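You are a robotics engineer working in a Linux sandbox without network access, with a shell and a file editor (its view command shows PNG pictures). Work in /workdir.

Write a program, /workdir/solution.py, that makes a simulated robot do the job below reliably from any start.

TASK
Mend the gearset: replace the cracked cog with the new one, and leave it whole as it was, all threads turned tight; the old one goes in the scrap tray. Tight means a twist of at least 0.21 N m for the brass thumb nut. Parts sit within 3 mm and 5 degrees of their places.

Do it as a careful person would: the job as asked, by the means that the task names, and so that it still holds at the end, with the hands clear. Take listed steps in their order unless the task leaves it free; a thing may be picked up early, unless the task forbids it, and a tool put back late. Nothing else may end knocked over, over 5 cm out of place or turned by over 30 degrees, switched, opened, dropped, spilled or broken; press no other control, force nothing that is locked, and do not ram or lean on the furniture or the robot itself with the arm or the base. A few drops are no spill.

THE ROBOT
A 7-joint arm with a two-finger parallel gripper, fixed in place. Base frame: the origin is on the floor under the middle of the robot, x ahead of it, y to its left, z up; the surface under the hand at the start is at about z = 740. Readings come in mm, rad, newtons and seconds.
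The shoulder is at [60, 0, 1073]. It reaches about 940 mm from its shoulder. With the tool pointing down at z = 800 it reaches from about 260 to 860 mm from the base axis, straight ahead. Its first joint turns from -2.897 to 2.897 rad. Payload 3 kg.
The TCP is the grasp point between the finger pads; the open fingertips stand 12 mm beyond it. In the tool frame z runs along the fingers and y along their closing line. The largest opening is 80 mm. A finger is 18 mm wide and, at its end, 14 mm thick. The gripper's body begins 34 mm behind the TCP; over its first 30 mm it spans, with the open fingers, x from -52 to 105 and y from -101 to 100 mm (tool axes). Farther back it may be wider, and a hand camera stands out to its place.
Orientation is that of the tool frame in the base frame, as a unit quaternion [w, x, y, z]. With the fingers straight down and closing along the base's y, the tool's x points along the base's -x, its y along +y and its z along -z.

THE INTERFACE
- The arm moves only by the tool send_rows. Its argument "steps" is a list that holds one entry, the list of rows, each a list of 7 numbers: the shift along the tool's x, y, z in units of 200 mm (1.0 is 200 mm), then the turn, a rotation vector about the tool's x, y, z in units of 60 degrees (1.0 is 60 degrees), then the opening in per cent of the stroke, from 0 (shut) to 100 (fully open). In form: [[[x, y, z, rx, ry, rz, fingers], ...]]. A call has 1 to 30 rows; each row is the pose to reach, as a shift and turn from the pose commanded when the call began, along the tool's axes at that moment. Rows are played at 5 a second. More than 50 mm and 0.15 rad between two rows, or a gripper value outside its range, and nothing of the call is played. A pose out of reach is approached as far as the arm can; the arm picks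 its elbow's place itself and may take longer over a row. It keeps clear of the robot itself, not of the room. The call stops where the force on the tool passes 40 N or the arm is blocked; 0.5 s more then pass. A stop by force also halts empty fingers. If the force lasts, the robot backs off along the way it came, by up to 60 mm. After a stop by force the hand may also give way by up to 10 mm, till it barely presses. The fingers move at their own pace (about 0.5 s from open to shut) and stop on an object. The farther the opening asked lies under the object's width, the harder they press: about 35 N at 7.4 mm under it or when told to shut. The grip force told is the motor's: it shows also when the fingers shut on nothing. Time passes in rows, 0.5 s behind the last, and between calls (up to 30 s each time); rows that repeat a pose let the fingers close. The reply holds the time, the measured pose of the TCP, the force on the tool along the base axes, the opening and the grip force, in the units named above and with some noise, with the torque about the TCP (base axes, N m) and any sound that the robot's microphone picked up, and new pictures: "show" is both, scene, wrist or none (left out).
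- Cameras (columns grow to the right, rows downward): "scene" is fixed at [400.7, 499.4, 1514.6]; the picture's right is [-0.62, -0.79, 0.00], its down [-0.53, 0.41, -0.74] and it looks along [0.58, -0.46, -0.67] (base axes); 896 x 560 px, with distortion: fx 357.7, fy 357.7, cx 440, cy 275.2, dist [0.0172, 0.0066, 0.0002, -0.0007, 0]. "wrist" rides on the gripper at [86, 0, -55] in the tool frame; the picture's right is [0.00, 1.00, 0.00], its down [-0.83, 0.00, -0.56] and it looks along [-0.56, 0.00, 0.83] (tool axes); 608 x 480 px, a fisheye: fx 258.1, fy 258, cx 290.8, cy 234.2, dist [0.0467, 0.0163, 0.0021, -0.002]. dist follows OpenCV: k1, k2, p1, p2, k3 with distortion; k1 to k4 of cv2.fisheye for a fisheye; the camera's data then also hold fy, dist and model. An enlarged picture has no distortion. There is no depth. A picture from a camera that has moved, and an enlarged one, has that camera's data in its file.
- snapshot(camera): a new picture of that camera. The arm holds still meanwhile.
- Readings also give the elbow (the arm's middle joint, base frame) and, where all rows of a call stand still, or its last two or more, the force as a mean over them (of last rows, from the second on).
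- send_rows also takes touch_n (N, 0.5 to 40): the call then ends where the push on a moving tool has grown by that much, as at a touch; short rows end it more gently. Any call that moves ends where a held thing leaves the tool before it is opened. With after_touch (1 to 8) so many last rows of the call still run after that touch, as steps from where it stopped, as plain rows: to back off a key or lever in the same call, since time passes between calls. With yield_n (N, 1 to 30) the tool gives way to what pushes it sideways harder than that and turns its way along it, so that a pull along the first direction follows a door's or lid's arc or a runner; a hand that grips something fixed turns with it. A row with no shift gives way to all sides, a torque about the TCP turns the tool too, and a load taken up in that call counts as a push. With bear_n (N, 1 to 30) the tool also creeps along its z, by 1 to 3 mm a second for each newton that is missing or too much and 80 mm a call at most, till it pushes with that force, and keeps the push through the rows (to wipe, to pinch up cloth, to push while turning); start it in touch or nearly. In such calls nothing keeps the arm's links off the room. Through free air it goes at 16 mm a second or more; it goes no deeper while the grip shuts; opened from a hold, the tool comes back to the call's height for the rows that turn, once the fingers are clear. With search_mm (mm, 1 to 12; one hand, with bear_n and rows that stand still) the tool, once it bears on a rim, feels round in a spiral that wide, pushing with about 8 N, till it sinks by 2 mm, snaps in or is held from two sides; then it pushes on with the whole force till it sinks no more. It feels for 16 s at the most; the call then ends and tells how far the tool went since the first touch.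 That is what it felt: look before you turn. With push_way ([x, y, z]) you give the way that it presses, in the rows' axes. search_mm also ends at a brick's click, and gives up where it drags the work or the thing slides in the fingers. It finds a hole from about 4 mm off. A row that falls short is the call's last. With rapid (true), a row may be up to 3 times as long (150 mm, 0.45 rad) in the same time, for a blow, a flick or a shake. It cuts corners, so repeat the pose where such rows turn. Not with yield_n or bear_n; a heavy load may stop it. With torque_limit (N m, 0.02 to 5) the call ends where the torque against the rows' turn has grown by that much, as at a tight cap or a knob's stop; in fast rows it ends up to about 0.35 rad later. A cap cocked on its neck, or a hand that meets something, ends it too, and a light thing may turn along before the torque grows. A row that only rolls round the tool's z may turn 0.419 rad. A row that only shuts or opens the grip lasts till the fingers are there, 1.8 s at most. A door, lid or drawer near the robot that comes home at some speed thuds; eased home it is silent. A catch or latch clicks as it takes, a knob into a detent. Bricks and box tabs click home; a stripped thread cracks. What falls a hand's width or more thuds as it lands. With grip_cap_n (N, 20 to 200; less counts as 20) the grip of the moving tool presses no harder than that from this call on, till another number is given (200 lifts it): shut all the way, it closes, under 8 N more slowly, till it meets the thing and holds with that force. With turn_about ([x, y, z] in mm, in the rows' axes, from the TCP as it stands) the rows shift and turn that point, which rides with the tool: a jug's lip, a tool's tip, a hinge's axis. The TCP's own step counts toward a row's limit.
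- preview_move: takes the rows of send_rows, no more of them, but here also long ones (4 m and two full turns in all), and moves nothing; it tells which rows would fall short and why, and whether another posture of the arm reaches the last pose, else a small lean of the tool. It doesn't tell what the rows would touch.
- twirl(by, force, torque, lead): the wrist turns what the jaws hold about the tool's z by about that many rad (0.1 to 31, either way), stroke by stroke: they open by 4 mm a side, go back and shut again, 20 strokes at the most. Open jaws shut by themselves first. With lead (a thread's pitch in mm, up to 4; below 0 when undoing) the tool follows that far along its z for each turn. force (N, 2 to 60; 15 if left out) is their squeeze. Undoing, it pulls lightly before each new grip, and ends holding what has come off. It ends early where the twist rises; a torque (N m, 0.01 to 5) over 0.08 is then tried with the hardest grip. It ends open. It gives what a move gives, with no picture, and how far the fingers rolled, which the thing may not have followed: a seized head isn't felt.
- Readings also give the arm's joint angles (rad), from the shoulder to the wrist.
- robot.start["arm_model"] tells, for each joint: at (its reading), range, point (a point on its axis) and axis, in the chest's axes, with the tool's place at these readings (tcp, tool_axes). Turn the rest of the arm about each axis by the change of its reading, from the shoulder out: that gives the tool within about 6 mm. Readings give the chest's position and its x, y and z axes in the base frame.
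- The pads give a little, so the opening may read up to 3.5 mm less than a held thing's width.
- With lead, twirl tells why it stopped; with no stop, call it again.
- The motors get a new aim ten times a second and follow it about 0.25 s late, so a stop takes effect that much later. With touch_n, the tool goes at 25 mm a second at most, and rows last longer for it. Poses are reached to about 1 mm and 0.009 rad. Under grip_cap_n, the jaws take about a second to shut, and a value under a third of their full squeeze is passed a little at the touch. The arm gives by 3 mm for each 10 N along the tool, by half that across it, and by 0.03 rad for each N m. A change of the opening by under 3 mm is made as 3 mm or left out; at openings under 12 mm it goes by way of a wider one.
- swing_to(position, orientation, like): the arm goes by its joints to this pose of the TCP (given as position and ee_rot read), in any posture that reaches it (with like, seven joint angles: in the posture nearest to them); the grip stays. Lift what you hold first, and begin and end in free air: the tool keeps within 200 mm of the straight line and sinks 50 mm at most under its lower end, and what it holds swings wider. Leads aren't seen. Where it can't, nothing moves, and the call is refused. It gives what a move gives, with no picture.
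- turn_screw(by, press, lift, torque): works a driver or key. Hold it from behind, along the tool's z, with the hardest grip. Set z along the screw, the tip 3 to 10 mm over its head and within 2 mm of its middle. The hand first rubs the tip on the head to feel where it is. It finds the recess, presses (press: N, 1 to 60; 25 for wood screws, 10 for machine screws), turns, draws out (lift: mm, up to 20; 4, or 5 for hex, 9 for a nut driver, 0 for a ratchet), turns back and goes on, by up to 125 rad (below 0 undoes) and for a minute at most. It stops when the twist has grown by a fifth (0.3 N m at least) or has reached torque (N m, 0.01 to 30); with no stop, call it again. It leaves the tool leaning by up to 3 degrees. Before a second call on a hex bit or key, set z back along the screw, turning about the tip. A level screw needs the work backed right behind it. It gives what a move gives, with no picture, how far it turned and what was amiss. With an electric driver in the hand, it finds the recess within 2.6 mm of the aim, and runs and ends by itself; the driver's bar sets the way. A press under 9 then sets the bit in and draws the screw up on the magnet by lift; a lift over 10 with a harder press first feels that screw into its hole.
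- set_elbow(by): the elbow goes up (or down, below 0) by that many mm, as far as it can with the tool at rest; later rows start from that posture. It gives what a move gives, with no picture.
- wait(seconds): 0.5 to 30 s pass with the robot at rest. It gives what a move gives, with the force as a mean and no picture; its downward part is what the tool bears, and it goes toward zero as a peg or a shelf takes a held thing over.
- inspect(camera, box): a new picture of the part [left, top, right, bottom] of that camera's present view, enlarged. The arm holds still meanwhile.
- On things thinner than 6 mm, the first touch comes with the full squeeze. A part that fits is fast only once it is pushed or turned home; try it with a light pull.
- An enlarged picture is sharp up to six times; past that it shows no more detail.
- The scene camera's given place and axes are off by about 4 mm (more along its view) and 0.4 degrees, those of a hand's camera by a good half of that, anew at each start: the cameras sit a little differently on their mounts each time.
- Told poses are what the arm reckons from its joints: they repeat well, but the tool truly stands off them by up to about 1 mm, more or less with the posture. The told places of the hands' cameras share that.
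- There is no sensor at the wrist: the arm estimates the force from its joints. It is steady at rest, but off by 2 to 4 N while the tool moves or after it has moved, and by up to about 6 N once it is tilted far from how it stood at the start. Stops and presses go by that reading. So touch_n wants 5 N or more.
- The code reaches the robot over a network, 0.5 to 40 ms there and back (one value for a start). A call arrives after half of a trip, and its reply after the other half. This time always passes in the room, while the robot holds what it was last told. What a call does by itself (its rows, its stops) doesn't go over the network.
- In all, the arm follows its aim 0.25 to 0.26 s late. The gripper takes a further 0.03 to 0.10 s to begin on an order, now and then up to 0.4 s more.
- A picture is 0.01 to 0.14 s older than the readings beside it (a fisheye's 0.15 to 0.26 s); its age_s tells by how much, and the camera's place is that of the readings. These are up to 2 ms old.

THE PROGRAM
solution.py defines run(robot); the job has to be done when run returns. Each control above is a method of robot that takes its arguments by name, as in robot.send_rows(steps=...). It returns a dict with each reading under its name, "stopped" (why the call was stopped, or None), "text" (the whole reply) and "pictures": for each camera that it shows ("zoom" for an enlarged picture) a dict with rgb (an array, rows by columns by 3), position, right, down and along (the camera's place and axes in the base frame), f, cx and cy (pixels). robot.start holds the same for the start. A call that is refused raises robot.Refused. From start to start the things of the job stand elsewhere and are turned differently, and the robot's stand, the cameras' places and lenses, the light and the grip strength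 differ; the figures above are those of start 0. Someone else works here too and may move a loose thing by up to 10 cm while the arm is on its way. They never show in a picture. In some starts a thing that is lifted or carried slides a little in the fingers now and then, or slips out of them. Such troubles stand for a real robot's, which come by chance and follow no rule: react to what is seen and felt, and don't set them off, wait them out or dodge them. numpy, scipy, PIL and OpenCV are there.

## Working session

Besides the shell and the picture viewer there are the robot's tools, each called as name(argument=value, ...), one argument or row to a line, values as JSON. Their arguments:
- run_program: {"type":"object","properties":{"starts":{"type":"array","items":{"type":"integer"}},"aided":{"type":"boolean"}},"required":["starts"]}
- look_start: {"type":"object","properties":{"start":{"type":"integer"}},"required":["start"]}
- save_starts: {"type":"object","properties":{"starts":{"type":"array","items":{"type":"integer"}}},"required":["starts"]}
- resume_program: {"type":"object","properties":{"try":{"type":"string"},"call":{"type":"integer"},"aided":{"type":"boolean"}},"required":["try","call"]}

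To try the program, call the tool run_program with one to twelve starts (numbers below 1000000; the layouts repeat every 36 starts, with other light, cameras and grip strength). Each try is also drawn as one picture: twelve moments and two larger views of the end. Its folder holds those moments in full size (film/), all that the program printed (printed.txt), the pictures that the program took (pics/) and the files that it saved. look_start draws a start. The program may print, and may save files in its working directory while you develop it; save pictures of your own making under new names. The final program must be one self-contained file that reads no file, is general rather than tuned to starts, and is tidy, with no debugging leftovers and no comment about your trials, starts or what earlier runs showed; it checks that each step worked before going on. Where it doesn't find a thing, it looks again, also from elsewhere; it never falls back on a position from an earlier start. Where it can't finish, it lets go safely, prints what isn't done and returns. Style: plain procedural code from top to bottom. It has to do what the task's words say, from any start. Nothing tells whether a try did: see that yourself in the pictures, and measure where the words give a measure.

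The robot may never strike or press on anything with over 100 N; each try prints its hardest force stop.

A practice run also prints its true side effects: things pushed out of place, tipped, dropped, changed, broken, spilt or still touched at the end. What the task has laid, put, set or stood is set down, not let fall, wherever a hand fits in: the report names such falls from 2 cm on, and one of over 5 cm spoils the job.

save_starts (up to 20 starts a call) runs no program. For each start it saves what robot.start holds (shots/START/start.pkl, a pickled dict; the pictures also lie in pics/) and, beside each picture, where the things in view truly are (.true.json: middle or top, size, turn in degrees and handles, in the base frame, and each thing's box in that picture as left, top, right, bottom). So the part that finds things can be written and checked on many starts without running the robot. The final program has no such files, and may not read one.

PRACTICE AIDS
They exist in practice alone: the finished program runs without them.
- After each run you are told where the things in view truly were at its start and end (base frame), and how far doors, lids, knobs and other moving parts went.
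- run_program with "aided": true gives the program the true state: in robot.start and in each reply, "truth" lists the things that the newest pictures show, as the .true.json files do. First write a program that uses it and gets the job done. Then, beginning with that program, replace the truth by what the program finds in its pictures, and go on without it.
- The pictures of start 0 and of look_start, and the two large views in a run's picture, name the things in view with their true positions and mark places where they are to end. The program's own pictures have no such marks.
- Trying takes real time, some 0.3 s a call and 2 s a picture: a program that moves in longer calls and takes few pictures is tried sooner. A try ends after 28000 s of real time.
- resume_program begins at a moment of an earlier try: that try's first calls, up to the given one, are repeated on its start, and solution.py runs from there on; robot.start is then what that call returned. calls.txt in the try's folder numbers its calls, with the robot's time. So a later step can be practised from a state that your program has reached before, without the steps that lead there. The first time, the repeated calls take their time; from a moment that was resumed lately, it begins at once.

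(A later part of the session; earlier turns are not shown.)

```bash
cd /workdir; cat src/p5.py
```

```text
# ---------------------------------------------------------------- the gearset's steps

def find_gearset(job):
    hints = [spot_gearset(make_view(picture)) for picture in job.robot.start["pictures"].values()]
    places = [hint[:2, 3] for hint in hints if hint is not None]
    places += [SHOULDER[:2] + 600 * spin(side)[:2, 0] for side in (0, 35, 70, 105, 50, 0, -35, -70, -105)]
    go(job, raised(job.state, max(0, HIGH - job.state[2])))
    for place in places:
        go(job, level_state(place, HIGH, bearing(place), 690))
        gearset = spot_gearset(look(job))
        if gearset is not None:
            return gearset
    raise Stuck("the gearset cannot be found")


def survey(job):
    """Learn where everything stands, and how the hand's camera truly sits."""
    job.gearset, job.parts = find_gearset(job), []
    high = overview(job)
    job.leaflet = spot_leaflet(high, job.gearset)
    close = []
    for skew in (0, 35):
        stands = [level_state(placed(job.gearset, [x, 0, 0]), TABLE + z, yaw_of(job.gearset) + yaw + skew, 798)
                  for x, z, yaw in ((104, 165, 180), (0, 190, 90), (-104, 165, 0), (0, 145, 270))]
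        for state in sorted(stands, key=lambda state: -state[5]):
            travel(job, state)
            close.append(look(job))
        job.gearset, job.mount, agreeing = calibrate(close, job.gearset)
        if agreeing >= 14:
            break
    else:
        raise Trouble("the gearset cannot be measured")
    for view in high:
        view.pose = view.told @ job.mount
    job.leaflet = spot_leaflet(high + close, job.gearset)
    job.spots, job.room = free_table(high, job.gearset, job.leaflet)

    add_part(job, "base", BASE, seat(job, (0, 0), TABLE))
    add_part(job, "sun gear", SUN, seat(job, (0, 0), PLATE))
    job.cogs = [add_part(job, "cog", COG, seat(job, pin, PLATE)) for pin in PINS]
    job.guard = add_part(job, "guard", GUARD, seat(job, (0, 0), GUARD_SEAT))
    job.nuts = [add_part(job, "nut", NUT, seat(job, stud, NUT_SEAT)) for stud in STUDS]
    job.knob_seat = fit_part(KNOB, close, seat(job, (0, 0), KNOB_SEAT), [0, 0, 0, 0, 0, 180])[0]
    job.knob = add_part(job, "knob", KNOB, job.knob_seat)
    job.tray = add_part(job, "scrap tray", TRAY, seat(job, (0, 0), TABLE), known=False)
    job.new_cog = add_part(job, "new cog", COG, seat(job, (0, 0), TABLE), known=False)
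    for part in (job.tray, job.new_cog):
        if not spot_on_table(job, part, high):
            search(job, part)


def stand_on_table(job, part, reserved=()):
    """Bring a part to stand on the table, turning it up in stages if it has fallen over."""
    for _ in range(7):
        if not part.known:
            search(job, part)
        if on_table(part):
            return
        if part.kind is NUT and stud_under(job, part) is not None:
            unscrew(job, part)
        else:
            take(job, part)
        park(job, reserved)
    raise Trouble(f"the {part.name} does not stand on the table")


def take_off(job, part):
    """Take a part off the gearset, leaving room on the table for the guard."""
    stand_on_table(job, part, [] if part is job.guard else [(parking(job, job.guard), max(GUARD.half))])


def stud_under(job, nut):
    for stud in STUDS:
        if apart(nut.pose, seat(job, stud, 0)) < 4 and tilt_of(nut.pose) < 12:
            return seat(job, stud, NUT_SEAT)


def twirl(job, stud, **how):
    """Strokes on the nut between the fingers. Unless it has come off, the open hand then stands
    straight and level with it again. Gives why the strokes stopped."""
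    height = job.state[2]
    reply = note(job, job.robot.twirl(force=30, lead=PITCH if how["by"] > 0 else -PITCH, **how))
    why = reply["stopped"] or ""
    if "come off" not in why:
        height -= reply.get("fingers rolled", 0) * PITCH / (2 * np.pi)
        open_round_nut(job, stud, height)
    return why


def open_round_nut(job, stud, height):
    width, grip_z = NUT.grips[0]
    if job.width < width + 5:
        set_fingers(job, width + 15)
    job.opening = width + 15
    height = np.clip(height, NUT_SEAT + grip_z, STUD_TOP + grip_z - 2)
    go(job, np.r_[stud[:2, 3], height, 0, 0, bearing(stud[:3, 3]) + 90])


def tighten(job, stud):
    """Turn the nut with the hardest grip. Gives whether it withstood the twist three times running."""
    withstood = 0
    for _ in range(6):
        set_fingers(job, 0)
        gripped = abs(job.width - NUT.grips[0][0]) < 3
        stroke = between(job.state, job.state - [0, 0, 0, 0, 0, 84], 1, 4)
        why = play(job, stroke, torque_limit=TWIST)["stopped"] or ""
        withstood = withstood + 1 if gripped and "torque" in why else 0
        open_round_nut(job, stud, job.state[2])
        if withstood == 3:
            return True
    return False


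def unscrew(job, nut):
    """Turn the nut off its stud and lift it clear."""
    stud = stud_under(job, nut)
    nut.pose = upright(stud[:3, 3], nut.pose[2, 3], 0)
    reach_for(job, nut)
    nut.known = False
    for minute in range(6):
        free = "come off" in twirl(job, stud, by=-31)
        if not free and minute < 2:
            continue
        nut.pose = upright(job.state, job.state[2] - NUT.grips[0][1], 0)
        hold(job, nut)
        if not free:
            play(job, between(job.state, job.state + [0, 0, 1.5, 0, 0, 90], 1, 8))
        if not play(job, between(job.state, raised(job.state, 15), 3, 3), touch_n=12)["stopped"]:
            return
        job.held = None
        open_round_nut(job, stud, job.state[2])
    raise Trouble("the nut is still on its thread")


def view_of_cogs(job, yaw):
    """A picture with the camera straight over the open gearset."""
    state = level_state(job.gearset[:3, 3], SHAFT_TOP + 45, yaw)
    travel(job, level_state(job.gearset[:3, 3] - 86 * tool_pose(state)[:3, 0], state[2], state[5]))
    return look(job)


def find_cracked_cog(job):
    """Tell the cracked cog by its white marks, and note how the teeth of all three stand."""
    for turn in (180, 120, 60):
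        view = view_of_cogs(job, bearing(job.gearset[:3, 3]) + turn)
        teal, light = colour_mask(view, "teal").astype(np.float32), grey(view)
        faces = np.vstack([circle(r, z, 48) for r, z in ((7, 32), (8.5, 32), (10, 32), (14.5, 16), (16.5, 16))])
        white = []
        for cog in job.cogs:
            on_cog = sample(view, teal, placed(cog.pose, faces))
            shade = sample(view, light, placed(cog.pose, faces))
            white.append(np.mean((on_cog < 0.5) & (shade > 1.3 * np.median(shade))) if on_cog.mean() > 0.4 else np.nan)
        order = np.argsort(white)
        if np.isfinite(white).all() and white[order[2]] > 2 * white[order[1]] + 0.04:
            break
    else:
        raise Stuck("none of the cogs shows as cracked")
    phases = [yaw_of(fit_part(COG, [view], cog.pose, [1, 1, 0, 0, 0, 180], others(job, cog))[0]) for cog in job.cogs]
    phase = np.angle(np.exp(2j * np.pi * np.array(phases) / COG.period).sum()) * COG.period / (2 * np.pi)
    for cog in job.cogs:
        cog.pose = upright(cog.pose[:3, 3], PLATE, phase)
    job.old_cog = job.cogs[order[2]]
    job.old_cog.name, job.cog_seat = "cracked cog", job.old_cog.pose


def scrap_old_cog(job):
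    """Set the cracked cog down in the tray. One that fell in by itself is taken up and set down anew."""
    cog, tray = job.old_cog, job.tray
    if not cog.known:
        search(job, cog)
    fell, cog.fell = cog.fell, False
    if in_tray(job, cog.pose) and not (fell and plan_grasp(job, cog)):
        return
    if tilt_of(cog.pose) > 10:
        stand_on_table(job, cog)
    take(job, cog)
    for _ in range(4):
        if not tray.known:
            search(job, tray)
        options = [(tool, cost + 0.2 * np.hypot(x, y), where)
                   for x, y in ((0, 0), (-14, -9), (-14, 9), (14, -9), (14, 9))
                   for tool, cost, where in resting_poses(job, placed(tray.pose, [x, y, 0]), TABLE + 4)]
        before = tray.pose
        state, _ = hover_over(job, options, 45)
        if not sight(job, tray):
            continue
        if apart(before, tray.pose) < 5 and abs(wrapped(yaw_of(before) - yaw_of(tray.pose), 180)) < 10:
            set_down(job, state, TABLE + 4)
            cog.pose, agreement = fit_part(COG, [look(job)], cog.pose, [10, 10, 0, 0, 0, 180])
            cog.known = agreement > 0.5
            if cog.known and in_tray(job, cog.pose):
                return
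            break
    raise Trouble("the cracked cog is not in the tray")


def fetch(job, part):
    """Take a part from the table with the tool along its axis, if need be after moving it to a better place."""
    for _ in range(4):
        stand_on_table(job, part)
        take(job, part)
        if lean_of(job.in_hand) < 3 and tilt_of(part.pose) < 3 and abs(job.in_hand[2, 3] - part.kind.grips[0][1]) < 4:
            return
        park(job)
    raise Trouble(f"the {part.name} cannot be held straight")


def bring_to(job, where, first_contact):
    """Carry the held part over its seat and lower it till it bears. Gives the state that seats it."""
    kind = job.held.kind
    seats = [(turned(where, turn), 10 * (turn != 0 and kind in (KNOB, GUARD))) for turn in range(0, 360, kind.period)]
    height = first_contact - where[2, 3]
    state, _ = hover_over(job, [(s @ np.linalg.inv(job.in_hand), cost, s) for s, cost in seats], height + 16)
    state[3:5] = 0
    go(job, raised(state, height + 4))
    lower(job, raised(state, -4))
    return state


def work_down(job, state, above):
    """Rock and feel the held part further down, if it has caught more than so far above its seat."""
    rock = 5 if job.held.kind is COG else 2.5 if job.held.kind is GUARD else 0
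    for turn in (rock, 2.2 * rock, 0, 2.2 * rock):
        if job.state[2] - state[2] < above:
            return
        if turn:
            turns = turn * np.sin(np.linspace(0, 2 * np.pi, 21)[1:])
            play(job, [job.state + [0, 0, 0, 0, 0, turn] for turn in turns], bear_n=7)
        else:
            play(job, [job.state] * 3, bear_n=8, search_mm=4)
        lower(job, np.r_[job.state[:2], state[2] - 4, job.state[3:]], 8)
        if job.state[2] - state[2] >= above:
            hang = job.in_hand[2, 3]
            check_grip(job)
            state[2] += job.in_hand[2, 3] - hang
    if job.state[2] - state[2] >= above:
        lift(job, HOVER)
        raise Trouble(f"the {job.held.name} does not go down to its seat")


def is_seated(job, part, where):
    """Look whether the part that was let go stands down on its seat."""
    kind = part.kind
    part.pose, agreement = fit_part(kind, [look(job)], where, [0.3, 0.3, 5, 0, 0, 0 if kind is GUARD else 180],
                                    others(job, part))
    part.known = agreement > 0.6 and -7 < part.pose[2, 3] - where[2, 3] < 4
    if part.known:
        part.pose = where
    return part.known


def put_on(job, part, where, first_contact):
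    """Fit the cog or the guard."""
    fetch(job, part)
    work_down(job, bring_to(job, where, first_contact), 2.5)
    let_go(job, where)
    if not is_seated(job, part, where):
        raise Trouble(f"the {part.name} is not down on its seat")


def screw_on(job, nut, stud):
    """Start the nut on its stud and turn it down tight."""
    if not nut.known:
        search(job, nut)
    if stud_under(job, nut) is not None and apart(nut.pose, stud) < 4:
        nut.pose = upright(stud[:3, 3], nut.pose[2, 3], 0)
        reach_for(job, nut)
    else:
        fetch(job, nut)
        state = bring_to(job, stud, STUD_TOP)
        work_down(job, state, STUD_TOP - NUT_SEAT - 0.5)
        if job.state[2] - state[2] < 3:
            lift(job, 25)
            raise Trouble("the nut missed its stud")
        job.held = None
    nut.known = False
    tight = any((twirl(job, stud, by=31, torque=0.2) or minute >= 2) and tighten(job, stud) for minute in range(5))
    go(job, raised(job.state, HOVER))
    down = is_seated(job, nut, stud)
    if tight and not down:
        nut.known = True
        unscrew(job, nut)
    if not (tight and down):
        raise Trouble("the nut is not down tight")


def press_on_knob(job):
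    fetch(job, job.knob)
    state = bring_to(job, job.knob_seat, SHAFT_TOP)
    work_down(job, state, 5)
    for force in (24, 30):
        heard = play(job, [job.state] * 12, bear_n=force)["text"]
        if "snap" in heard or "click" in heard:
            break
    else:
        lift(job, 35)
        raise Trouble("the knob did not click")
    let_go(job, job.knob_seat)
    if not is_seated(job, job.knob, job.knob_seat):
        raise Trouble("the knob is not down on its seat")


def give_up(job):
    """Put down whatever is held, on a free place or else right below, and draw the hand away."""
    with suppress(Trouble, Stuck):
        if job.held:
            park(job)
    with suppress(Trouble):
        if job.held:
            lower(job, raised(job.state, TABLE - job.state[2]))
            let_go(job, job.held.pose)
    back_off(job)


def run(robot):
    job = SimpleNamespace(robot=robot, mount=np.eye(4), opening=80, held=None, parts=[], leaflet=None)
    note(job, robot.start)
    steps = [
        ("find the gearset, the new cog and the tray", lambda: persist(job, survey)),
        ("pull off the knob", lambda: persist(job, take_off, job.knob)),
        ("undo the first nut", lambda: persist(job, take_off, job.nuts[0])),
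        ("undo the second nut", lambda: persist(job, take_off, job.nuts[1])),
        ("lift off the guard", lambda: persist(job, take_off, job.guard)),
        ("tell which cog is cracked", lambda: persist(job, find_cracked_cog)),
        ("put the cracked cog in the scrap tray", lambda: persist(job, scrap_old_cog)),
        ("fit the new cog", lambda: persist(job, put_on, job.new_cog, job.cog_seat, PIN_TOP)),
        ("put the guard back", lambda: persist(job, put_on, job.guard, seat(job, (0, 0), GUARD_SEAT), SHAFT_TOP)),
        ("tighten the first nut", lambda: persist(job, screw_on, job.nuts[0], seat(job, STUDS[0], NUT_SEAT))),
        ("tighten the second nut", lambda: persist(job, screw_on, job.nuts[1], seat(job, STUDS[1], NUT_SEAT))),
        ("press the knob on", lambda: persist(job, press_on_knob)),
    ]
    for done, (name, step) in enumerate(steps):
        try:
            step()
        except (Trouble, Stuck, robot.Refused) as reason:
            print(f"Stopped: {reason}. Not done: " + "; ".join(name for name, _ in steps[done:]) + ".")
            give_up(job)
            return
    with suppress(Trouble):
        go(job, level_state(job.state, HIGH, job.state[5], 690))
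    print("The gearset is mended and the cracked cog is in the scrap tray.")
```

```bash
cd /workdir; cat src/p3.py; cat src/dev.py
```

```text
# ---------------------------------------------------------------- the arm's reach and room

# A state of the tool is (x, y, z, lean about x, lean about y, yaw); its yaw counts whole turns.
DOWN = np.diag([-1.0, 1.0, -1.0])
SHOULDER = np.array([60.0, 0.0, 1073.0])
UPPER_ARM, FOREARM = 326.6, 392.8
ELBOW_CRANK = np.radians(12)
YAW_RANGE = (-105, 195)
HIGH = TABLE + 350
HOVER = 50

# The gripper's body, the box at its back, the camera, its bracket and the wrist, in tool axes.
HAND = np.array([[[-24, -102, -100], [24, 102, -34]], [[-52, -19, -100], [0, 19, -45]],
                 [[62, -28, -120], [106, 28, -42]], [[0, -28, -120], [106, 28, -52]],
                 [[-60, -60, -270], [60, 60, -100]]], float)

# Balls that cover the wrist and the forearm: back along the forearm, to its left, and the radius.
ARM = np.array([[0, -15, 54], [0, 30, 54], [0, 75, 54], [55, 75, 46], [110, 70, 46], [165, 35, 62], [215, 0, 66],
                [270, 0, 66], [325, 0, 70], [384, 0, 80]], float)


def tool_pose(state):
    return offset(np.r_[state[:5], 0]) @ pose([0, 0, 0], spin(state[5]) @ DOWN)


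def leaning_tool(place, lean, yaw):
    """The tool's pose at a place, pointing outward by the lean, with a yaw counted from the arm's bearing."""
    return pose(place, spin(bearing(place)) @ spin(-lean, (0, 1, 0)) @ spin(yaw) @ DOWN)


def lean_of(tool):
    return 180 - tilt_of(tool)


def tip_depth(tool, opening):
    """How far under the TCP the fingertips reach."""
    return np.abs(tool[2, :3]) @ [9, opening / 2 + 14, 12]


def state_of(tool, near_yaw):
    axis = np.cross([0, 0, 1], -tool[:3, 2])
    lean = axis / max(np.linalg.norm(axis), 1e-9) * lean_of(tool)
    yaw = yaw_of(offset(np.r_[0, 0, 0, lean])[:3, :3].T @ tool[:3, :3] @ DOWN)
    return np.r_[tool[:3, 3], lean[:2], near_yaw + wrapped(yaw - near_yaw)]


def bearing(position):
    return heading(position[:2] - SHOULDER[:2])


def raised(state, by):
    return state + [0, 0, by, 0, 0, 0]


def level_state(xy, z, yaw, farthest=790):
    """The tool straight down over a place, or as near to it and to the yaw as the arm allows."""
    out = np.asarray(xy[:2], float) - SHOULDER[:2]
    xy = SHOULDER[:2] + out * np.clip(np.linalg.norm(out), 330, farthest) / np.linalg.norm(out)
    return np.r_[xy, z, 0, 0, bearing(xy) + np.clip(45 + wrapped(yaw - bearing(xy) - 45), *YAW_RANGE)]


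def wrist_at(tool):
    behind = tool[:3, 3] - 207 * tool[:3, 2]
    inward = (SHOULDER - behind) - tool[:3, 2] * ((SHOULDER - behind) @ tool[:3, 2])
    return behind + 88 * inward / np.linalg.norm(inward)


def arm_balls(tool):
    """The middles of the balls that cover the arm, with its elbow up."""
    wrist = wrist_at(tool)
    span = np.linalg.norm(SHOULDER - wrist)
    bend = np.arccos(min(1, (FOREARM ** 2 + span ** 2 - UPPER_ARM ** 2) / (2 * FOREARM * span)))
    rise = np.arcsin((SHOULDER - wrist)[2] / span) + bend + ELBOW_CRANK
    back = spin(bearing(wrist)) @ [-np.cos(rise), 0, np.sin(rise)]
    left = np.cross(back, tool[:3, 2])
    return wrist + ARM[:, :2] @ [back, -left / np.linalg.norm(left)]


def reachable(state, spare=3):
    tool, out = tool_pose(state), state[:2] - SHOULDER[:2]
    radius = np.linalg.norm(out)
    return (np.linalg.norm(wrist_at(tool) - SHOULDER) < UPPER_ARM + FOREARM - spare and radius > 290
            and np.degrees(np.arcsin(tool[:2, 2] @ out / radius)) < 0.08 * radius - 12
            and YAW_RANGE[0] - 8 <= state[5] - bearing(state) <= YAW_RANGE[1] + 8)


def obstacles(job, but=None):
    """Points on the tops and rims of all that stands on the table, and those of the leaflet."""
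    fixed = [border(127, 97, PLATE), border(110, 80, PLATE), circle(86, GEAR_TOP, 72), circle(66, GEAR_TOP, 48)]
    fixed += [circle(radius, z, 8, stud) for stud in STUDS for radius, z in ((4, STUD_TOP), (11, GUARD_SEAT))]
    fixed += [circle(4, PIN_TOP, 4, pin) for pin in PINS]
    points = [placed(job.gearset, np.vstack(fixed))]
    for part in job.parts:
        if part is but or part is job.held or part.kind is BASE:
            continue
        if part.kind is TRAY:
            points.append(placed(part.pose, border(60, 50, 30)))
            continue
        points += [placed(part.pose, circle(radius, top, 20)) for _, top, radius, _ in part.kind.tiers]
        if part.kind is GUARD:
            ears = [circle(16, 5, 12, hole) for hole in STUDS]
            points.append(placed(part.pose, np.vstack([circle(88, 5, 60)] + ears)))
    tall = np.zeros((0, 3))
    if job.leaflet is not None:
        x, rise = (v.ravel() for v in np.meshgrid(np.linspace(-215, 215, 23), np.linspace(0, 1, 13)))
        tall = placed(job.leaflet, np.vstack([np.c_[x, 152 * rise, TABLE + 268 * rise],
                                              np.c_[x, 195 - 43 * rise, TABLE + 268 * rise][rise > 0]]))
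    return np.vstack(points), tall


def box_gap(points, boxes):
    outside = np.maximum(np.maximum(boxes[:, None, 0] - points, points - boxes[:, None, 1]), 0)
    return np.sqrt((outside ** 2).sum(2).min(initial=1e6))


def clearance(things, state, opening, load=None):
    """The least room between the things and the hand, its forearm and its load (kind, pose in the tool)."""
    tool = tool_pose(state)
    low, tall = (placed(np.linalg.inv(tool), points) for points in things)
    finger = np.array([[[-10, 0, -10], [10, 15, 12]], [[-12, 0, -36], [12, 36, -8]]]) + [0, opening / 2, 0]
    boxes = np.vstack([HAND, finger, np.sort(finger * [1, -1, 1], axis=1)])
    corners = np.array([[box[i, 0], box[j, 1], box[1, 2]] for box in HAND for i in (0, 1) for j in (0, 1)])
    room = [box_gap(low, boxes), box_gap(tall, boxes) - 12, placed(tool, corners)[:, 2].min() - TABLE]
    if load:
        kind, in_hand = load
        box = np.array([[[-kind.half[0], -kind.half[1], 0], [*kind.half, kind.height]]])
        into = np.linalg.inv(in_hand)
        room += [box_gap(placed(into, low), box), box_gap(placed(into, tall), box) - 12]
    balls = arm_balls(tool)
    reach = np.minimum(cdist(balls, np.vstack(things)).min(1, initial=1e3), balls[:, 2] - TABLE)
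    return min(room + [(reach - ARM[:, 2]).min() - 15])


def between(start, end, step, turn):
    """States from just after the start to the end, at most a step and a turn apart."""
    change = end - start
    count = max(1, np.linalg.norm(change[:3]) / step, np.linalg.norm(change[3:]) / turn)
    return list(np.linspace(start, end, int(np.ceil(count)) + 1)[1:])


def route(job, goal):
    """The lowest free way to the goal: up, across (round one corner if need be) and down.
    A held part is kept away from rims and from the end of the arm's reach, where a fall could lose it."""
    things, start = obstacles(job), job.state
    load = job.held and (job.held.kind, job.in_hand)
    opening = max(job.width, job.held.grip if job.held else job.opening)
    wanted = min(12, clearance(things, goal, opening, load) - 1)

    def legs(via):
        return np.linalg.norm(via - [start[:2], goal[:2]], axis=1) + 1e-3

    def hazard(via):
        track = np.vstack([np.linspace(via, end[:2], 25) for end in (start, goal)])
        bad = cdist(track, things[0][:, :2]).min(1) < job.held.kind.half[1] + 10
        bad |= np.linalg.norm(track - SHOULDER[:2], axis=1) > 780
        return legs(via) @ (1 + 4 * bad.reshape(2, -1).mean(1))

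    def way_at(z, via):
        up, over = np.r_[start[:2], z, start[3:]], np.r_[goal[:2], z, goal[3:]]
        corners = [up, over]
        if via is not None:
            corners.insert(1, np.r_[via, (legs(via) @ [over, up] / legs(via).sum())[2:]])
        if not reachable(over, 1):
            corners[-1] = np.r_[level_state(over, z, 0, 760)[:2], over[2:]]
        states = [corners[0]] + [s for a, b in zip(corners, corners[1:]) for s in between(a, b, 12, 10)]
        if all(clearance(things, s, opening, load) >= wanted for s in states[::-1]):
            return corners + [goal]

    floor = max(start[2], goal[2])
    heights = np.arange(floor, max(floor, TABLE + 150) + 10, 10)
    vias = placed(job.gearset, level_grid(400, 200, 50, 0).reshape(-1, 3))[:, :2]
    vias = [via for via in vias if reachable(level_state(via, floor + 20, 0, 2000), 10)]
    plans = []
    if job.held:
        plans += product(heights, sorted(vias + [(start + goal)[:2] / 2], key=hazard)[:12])
        plans.sort(key=lambda plan: (plan[0] - TABLE) * hazard(plan[1]))
    plans += product(heights, [None])
    plans += product((floor, max(floor, TABLE + 140)), sorted(vias, key=lambda via: legs(via).sum())[:60])
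    plans += [(z, None) for z in np.arange(TABLE + 170, HIGH + 1, 20) if z > floor]
    for z, via in plans:
        way = way_at(z, via)
        if way:
            return way
    raise Trouble("there is no free way to go")


# ---------------------------------------------------------------- moving

def note(job, reply):
    """Take in a reply's readings, and notice if the held part has gone."""
    w, x, y, z = reply["ee_rot"]
    job.tool = pose(reply["position"], Rotation.from_quat([x, y, z, w]).as_matrix())
    job.joints, job.width = reply["joint angles"], reply["gripper_width"]
    job.state = state_of(job.tool, bearing(job.tool[:3, 3]) - np.degrees(job.joints[6]))
    if job.held:
        job.held.pose = job.tool @ job.in_hand
        if "left the tool" in (reply.get("stopped") or "") or job.width < job.held.grip - 6:
            part, job.held, job.opening = job.held, None, job.width
            part.known, part.fell = False, True
            raise Trouble(f"the {part.name} left the fingers")
    return reply


def play(job, states, **how):
    """Send the tool through the states, with the fingers at the job's opening."""
    for first in range(0, len(states), 22):
        rows = []
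        for state in states[first:first + 22]:
            step = np.linalg.inv(job.tool) @ tool_pose(state)
            turn = np.degrees(Rotation.from_matrix(step[:3, :3]).as_rotvec())
            rows.append([float(v) for v in (*step[:3, 3] / 200, *turn / 60, min(100, job.opening / 0.8))])
        try:
            reply = note(job, job.robot.send_rows(steps=[rows], **how))
        except job.robot.Refused as refusal:
            raise Trouble(f"a move was refused: {refusal}") from refusal
        if reply["stopped"]:
            break
    return reply


def go(job, *corners):
    """Move through free air in straight lines."""
    step = 25 if job.held else 40
    states = [s for a, b in zip((job.state, *corners), corners) for s in between(a, b, step, 7)]
    stopped = play(job, states + states[-1:])["stopped"]
    if not stopped and 3 < np.linalg.norm(job.state[:3] - corners[-1][:3]) < 25:
        stopped = play(job, between(job.state, corners[-1], step, 7))["stopped"]
    if np.linalg.norm(job.state[:3] - corners[-1][:3]) > 10:
        raise Trouble(f"the arm fell short of its aim ({stopped or 'out of reach'})")


def unwind(job):
    """High over the table, swing an arm whose shoulder has wound up back to its plain posture."""
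    high = level_state(job.state, HIGH, bearing(job.state) + 45, 690)
    play(job, between(job.state, raised(job.state, HIGH - job.state[2]), 25, 7))
    if job.state[2] > HIGH - 30:
        x, y, z, w = Rotation.from_matrix(tool_pose(high)[:3, :3]).as_quat()
        like = [np.radians(bearing(high)), 0, 0, 2, 0, 1, np.radians(-45)]
        with suppress(job.robot.Refused):
            note(job, job.robot.swing_to(position=high[:3].tolist(), orientation=[w, x, y, z], like=like))


def travel(job, goal):
    """Go to the goal by a free way. Where the arm then lies over the leaflet, hold the elbow up."""
    if abs(job.joints[2]) > 1.4:
        unwind(job)
    go(job, *route(job, goal))
    if cdist(arm_balls(tool_pose(raised(goal, -HOVER))), obstacles(job)[1]).min(initial=1e3) < 130:
        note(job, job.robot.set_elbow(by=200))


def lower(job, goal, force=7):
    """Sink gently to the goal or to a touch. Gives how far above the goal the tool stopped."""
    play(job, between(job.state, goal, 2.5, 3), touch_n=force)
    return job.state[2] - goal[2]


def set_fingers(job, opening):
    job.opening = opening
    play(job, [job.state])


def look(job):
    """A picture from the hand's camera, once the arm has come to rest."""
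    note(job, job.robot.wait(seconds=0.5))
    return make_view(job.robot.snapshot(camera="wrist")["pictures"]["wrist"], job.mount, job.tool, job.width)


# ================= development harness
import time as _t, sys as _sys, traceback as _tb
np.set_printoptions(precision=1,suppress=True,linewidth=220)
_L=open('log.txt','w'); _N=[0]; _last={}
_print=print
def _log(*a): _print(*a,file=_L,flush=True)
def print(*a,**k):
    if not k: _log('PRINT',*a)
    _print(*a,**k)
def _true_arm(am,q):
    M=np.eye(4)
    for i in range(6):
        if i==4: W=placed(M,am['point'][4]); a=M[:3,:3]@am['axis'][4]
        if i==5: l=M[:3,:3]@am['axis'][5]
        p=np.array(am['point'][i]); R=spin(np.degrees(q[i]-am['at'][i]),am['axis'][i]); M=M@pose(p-R@p,R)
    return W+[0,0,1073]+ARM[:,:2]@[-a,l]
def _arm_note(am,r,T):
    b=_true_arm(am,r['joint angles']); m=arm_balls(T); o=f"q{np.round(r['joint angles'][:3],1).tolist()}".replace(' ','')+f" dev{np.linalg.norm(b-m,axis=1)[[1,6]].round().tolist()}"
    if 'leaf' in _last:
        j=SimpleNamespace(gearset=np.eye(4),parts=[],held=None,leaflet=_last['leaf']); tall=obstacles(j)[1]
        o+=f" arm{(cdist(b,tall).min(1)-ARM[:,2]).min():.0f}/{(cdist(m,tall).min(1)-ARM[:,2]).min():.0f}"
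    return o
def _note_truth(r):
    T=r['truth']; T=T['things'] if isinstance(T,dict) else T
    _last['truth']=[t for t in T if 'centre' in t]
    for t in _last['truth']:
        if t['name']=='leaflet' and (t['centre'],t['yaw'],t['tilt'])!=_last.get('lf'):
            _last['lf']=(t['centre'],t['yaw'],t['tilt']); _log('    LEAFLET',*_last['lf']); _last['leaf']=upright(t['centre'],0,t['yaw'])@pose([0,-96.5,0])
class _Robot:
    def __init__(s,r): s.r=r; s.start=r.start; s.Refused=r.Refused
    def __getattr__(s,n):
        f=getattr(s.r,n)
        def call(**k):
            _N[0]+=1; r=f(**k)
            if 'ee_rot' not in r:
                _log(f"#{_N[0]} {n}")
                if 'truth' in r: _note_truth(r)
                return r
            _last['r']=r
            if n=='wait' and k.get('seconds')==0.5: return r
            st=[fr.name for fr in _tb.extract_stack()[-7:-1] if fr.name not in('play','go','call','<lambda>','persist','run') and not fr.name.startswith('_')][-2:]
            w,x,y,z=r['ee_rot']; T=pose(r['position'],Rotation.from_quat([x,y,z,w]).as_matrix())
            S=state_of(T,bearing(T[:3,3])-np.degrees(r['joint angles'][6]))
            kk={a:b for a,b in k.items() if a not in('steps','camera')}
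            ex=[l for l in r['text'].split('\n') if l.startswith(('heard','fingers rolled','note'))]
            _log(f"#{_N[0]} t{r['time_s']:.0f} {'>'.join(st)} {n if n!='send_rows' else len(k['steps'][0])}",kk or '',S,'F',np.array(r['force']),f"Mz{r['moment'][2]:.2f} w{r['gripper_width']}"+(f" g{r['gripper_force']:.0f}" if r['gripper_force']>5 else ''),_arm_note(s.start['arm_model'],r,T) if 'arm_model' in s.start else '',(r['stopped'] or '')[:90],*ex)
            return r
        return call
_fit=fit_part
def fit_part(kind,views,guess,freedom,others=(),held=False):
    t=_t.process_time(); p,a=_fit(kind,views,guess,freedom,others,held)
    nm=[n for n in('COG','NUT','KNOB','GUARD','TRAY') if globals()[n] is kind][0]
    q=np.linalg.inv(views[0].tool)@p if held else p
    c=placed(p,[0,0,{'COG':16,'NUT':8,'KNOB':8,'GUARD':11.5,'TRAY':15}[nm]]); tr=''
    if _last.get('truth'):
        b=min(_last['truth'],key=lambda t:np.linalg.norm(c-t['centre'])+(0 if nm.lower() in t['name'] and 'gear' not in t['name'] else 1e3))
        tr=f"err{c-b['centre']} dyaw{wrapped(yaw_of(p)-b['yaw'],kind.period):.1f} tilt{b['tilt']}"
        if held: tr+=f" TRUE{placed(np.linalg.inv(views[0].tool),b['centre'])}"
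    _log(f"    fit {nm}{'/held' if held else ''} x{len(views)}",q[:3,3],f'tilt{tilt_of(q):.0f}/{heading(q[:2,2]):.0f}',f"yaw{yaw_of(q):.1f} a={a:.2f} {_t.process_time()-t:.1f}s",tr)
    return p,a
_cal=calibrate
def calibrate(v,g):
    G,m,n=_cal(v,g); _log('    cal',G[:2,3],round(yaw_of(G),2),m[:3,3],np.degrees(Rotation.from_matrix(m[:3,:3]).as_rotvec()).round(2).tolist(),n); return G,m,n
_ears=turn_guard_to_ears
def turn_guard_to_ears(v,w):
    p,ok=_ears(v,w); _log(f'    ears {yaw_of(w):.2f} -> {yaw_of(p):.2f}',ok); return p,ok
_run=run
def run(robot):
    try: _run(_Robot(robot))
    except Exception as e:
        _log(_tb.format_exc()); _print('CRASH',repr(e)[:150],[f'{f.name}:{f.lineno}' for f in _tb.extract_tb(e.__traceback__)[-3:]])
    _print('calls',_N[0],'sim',_last['r']['time_s'])
```

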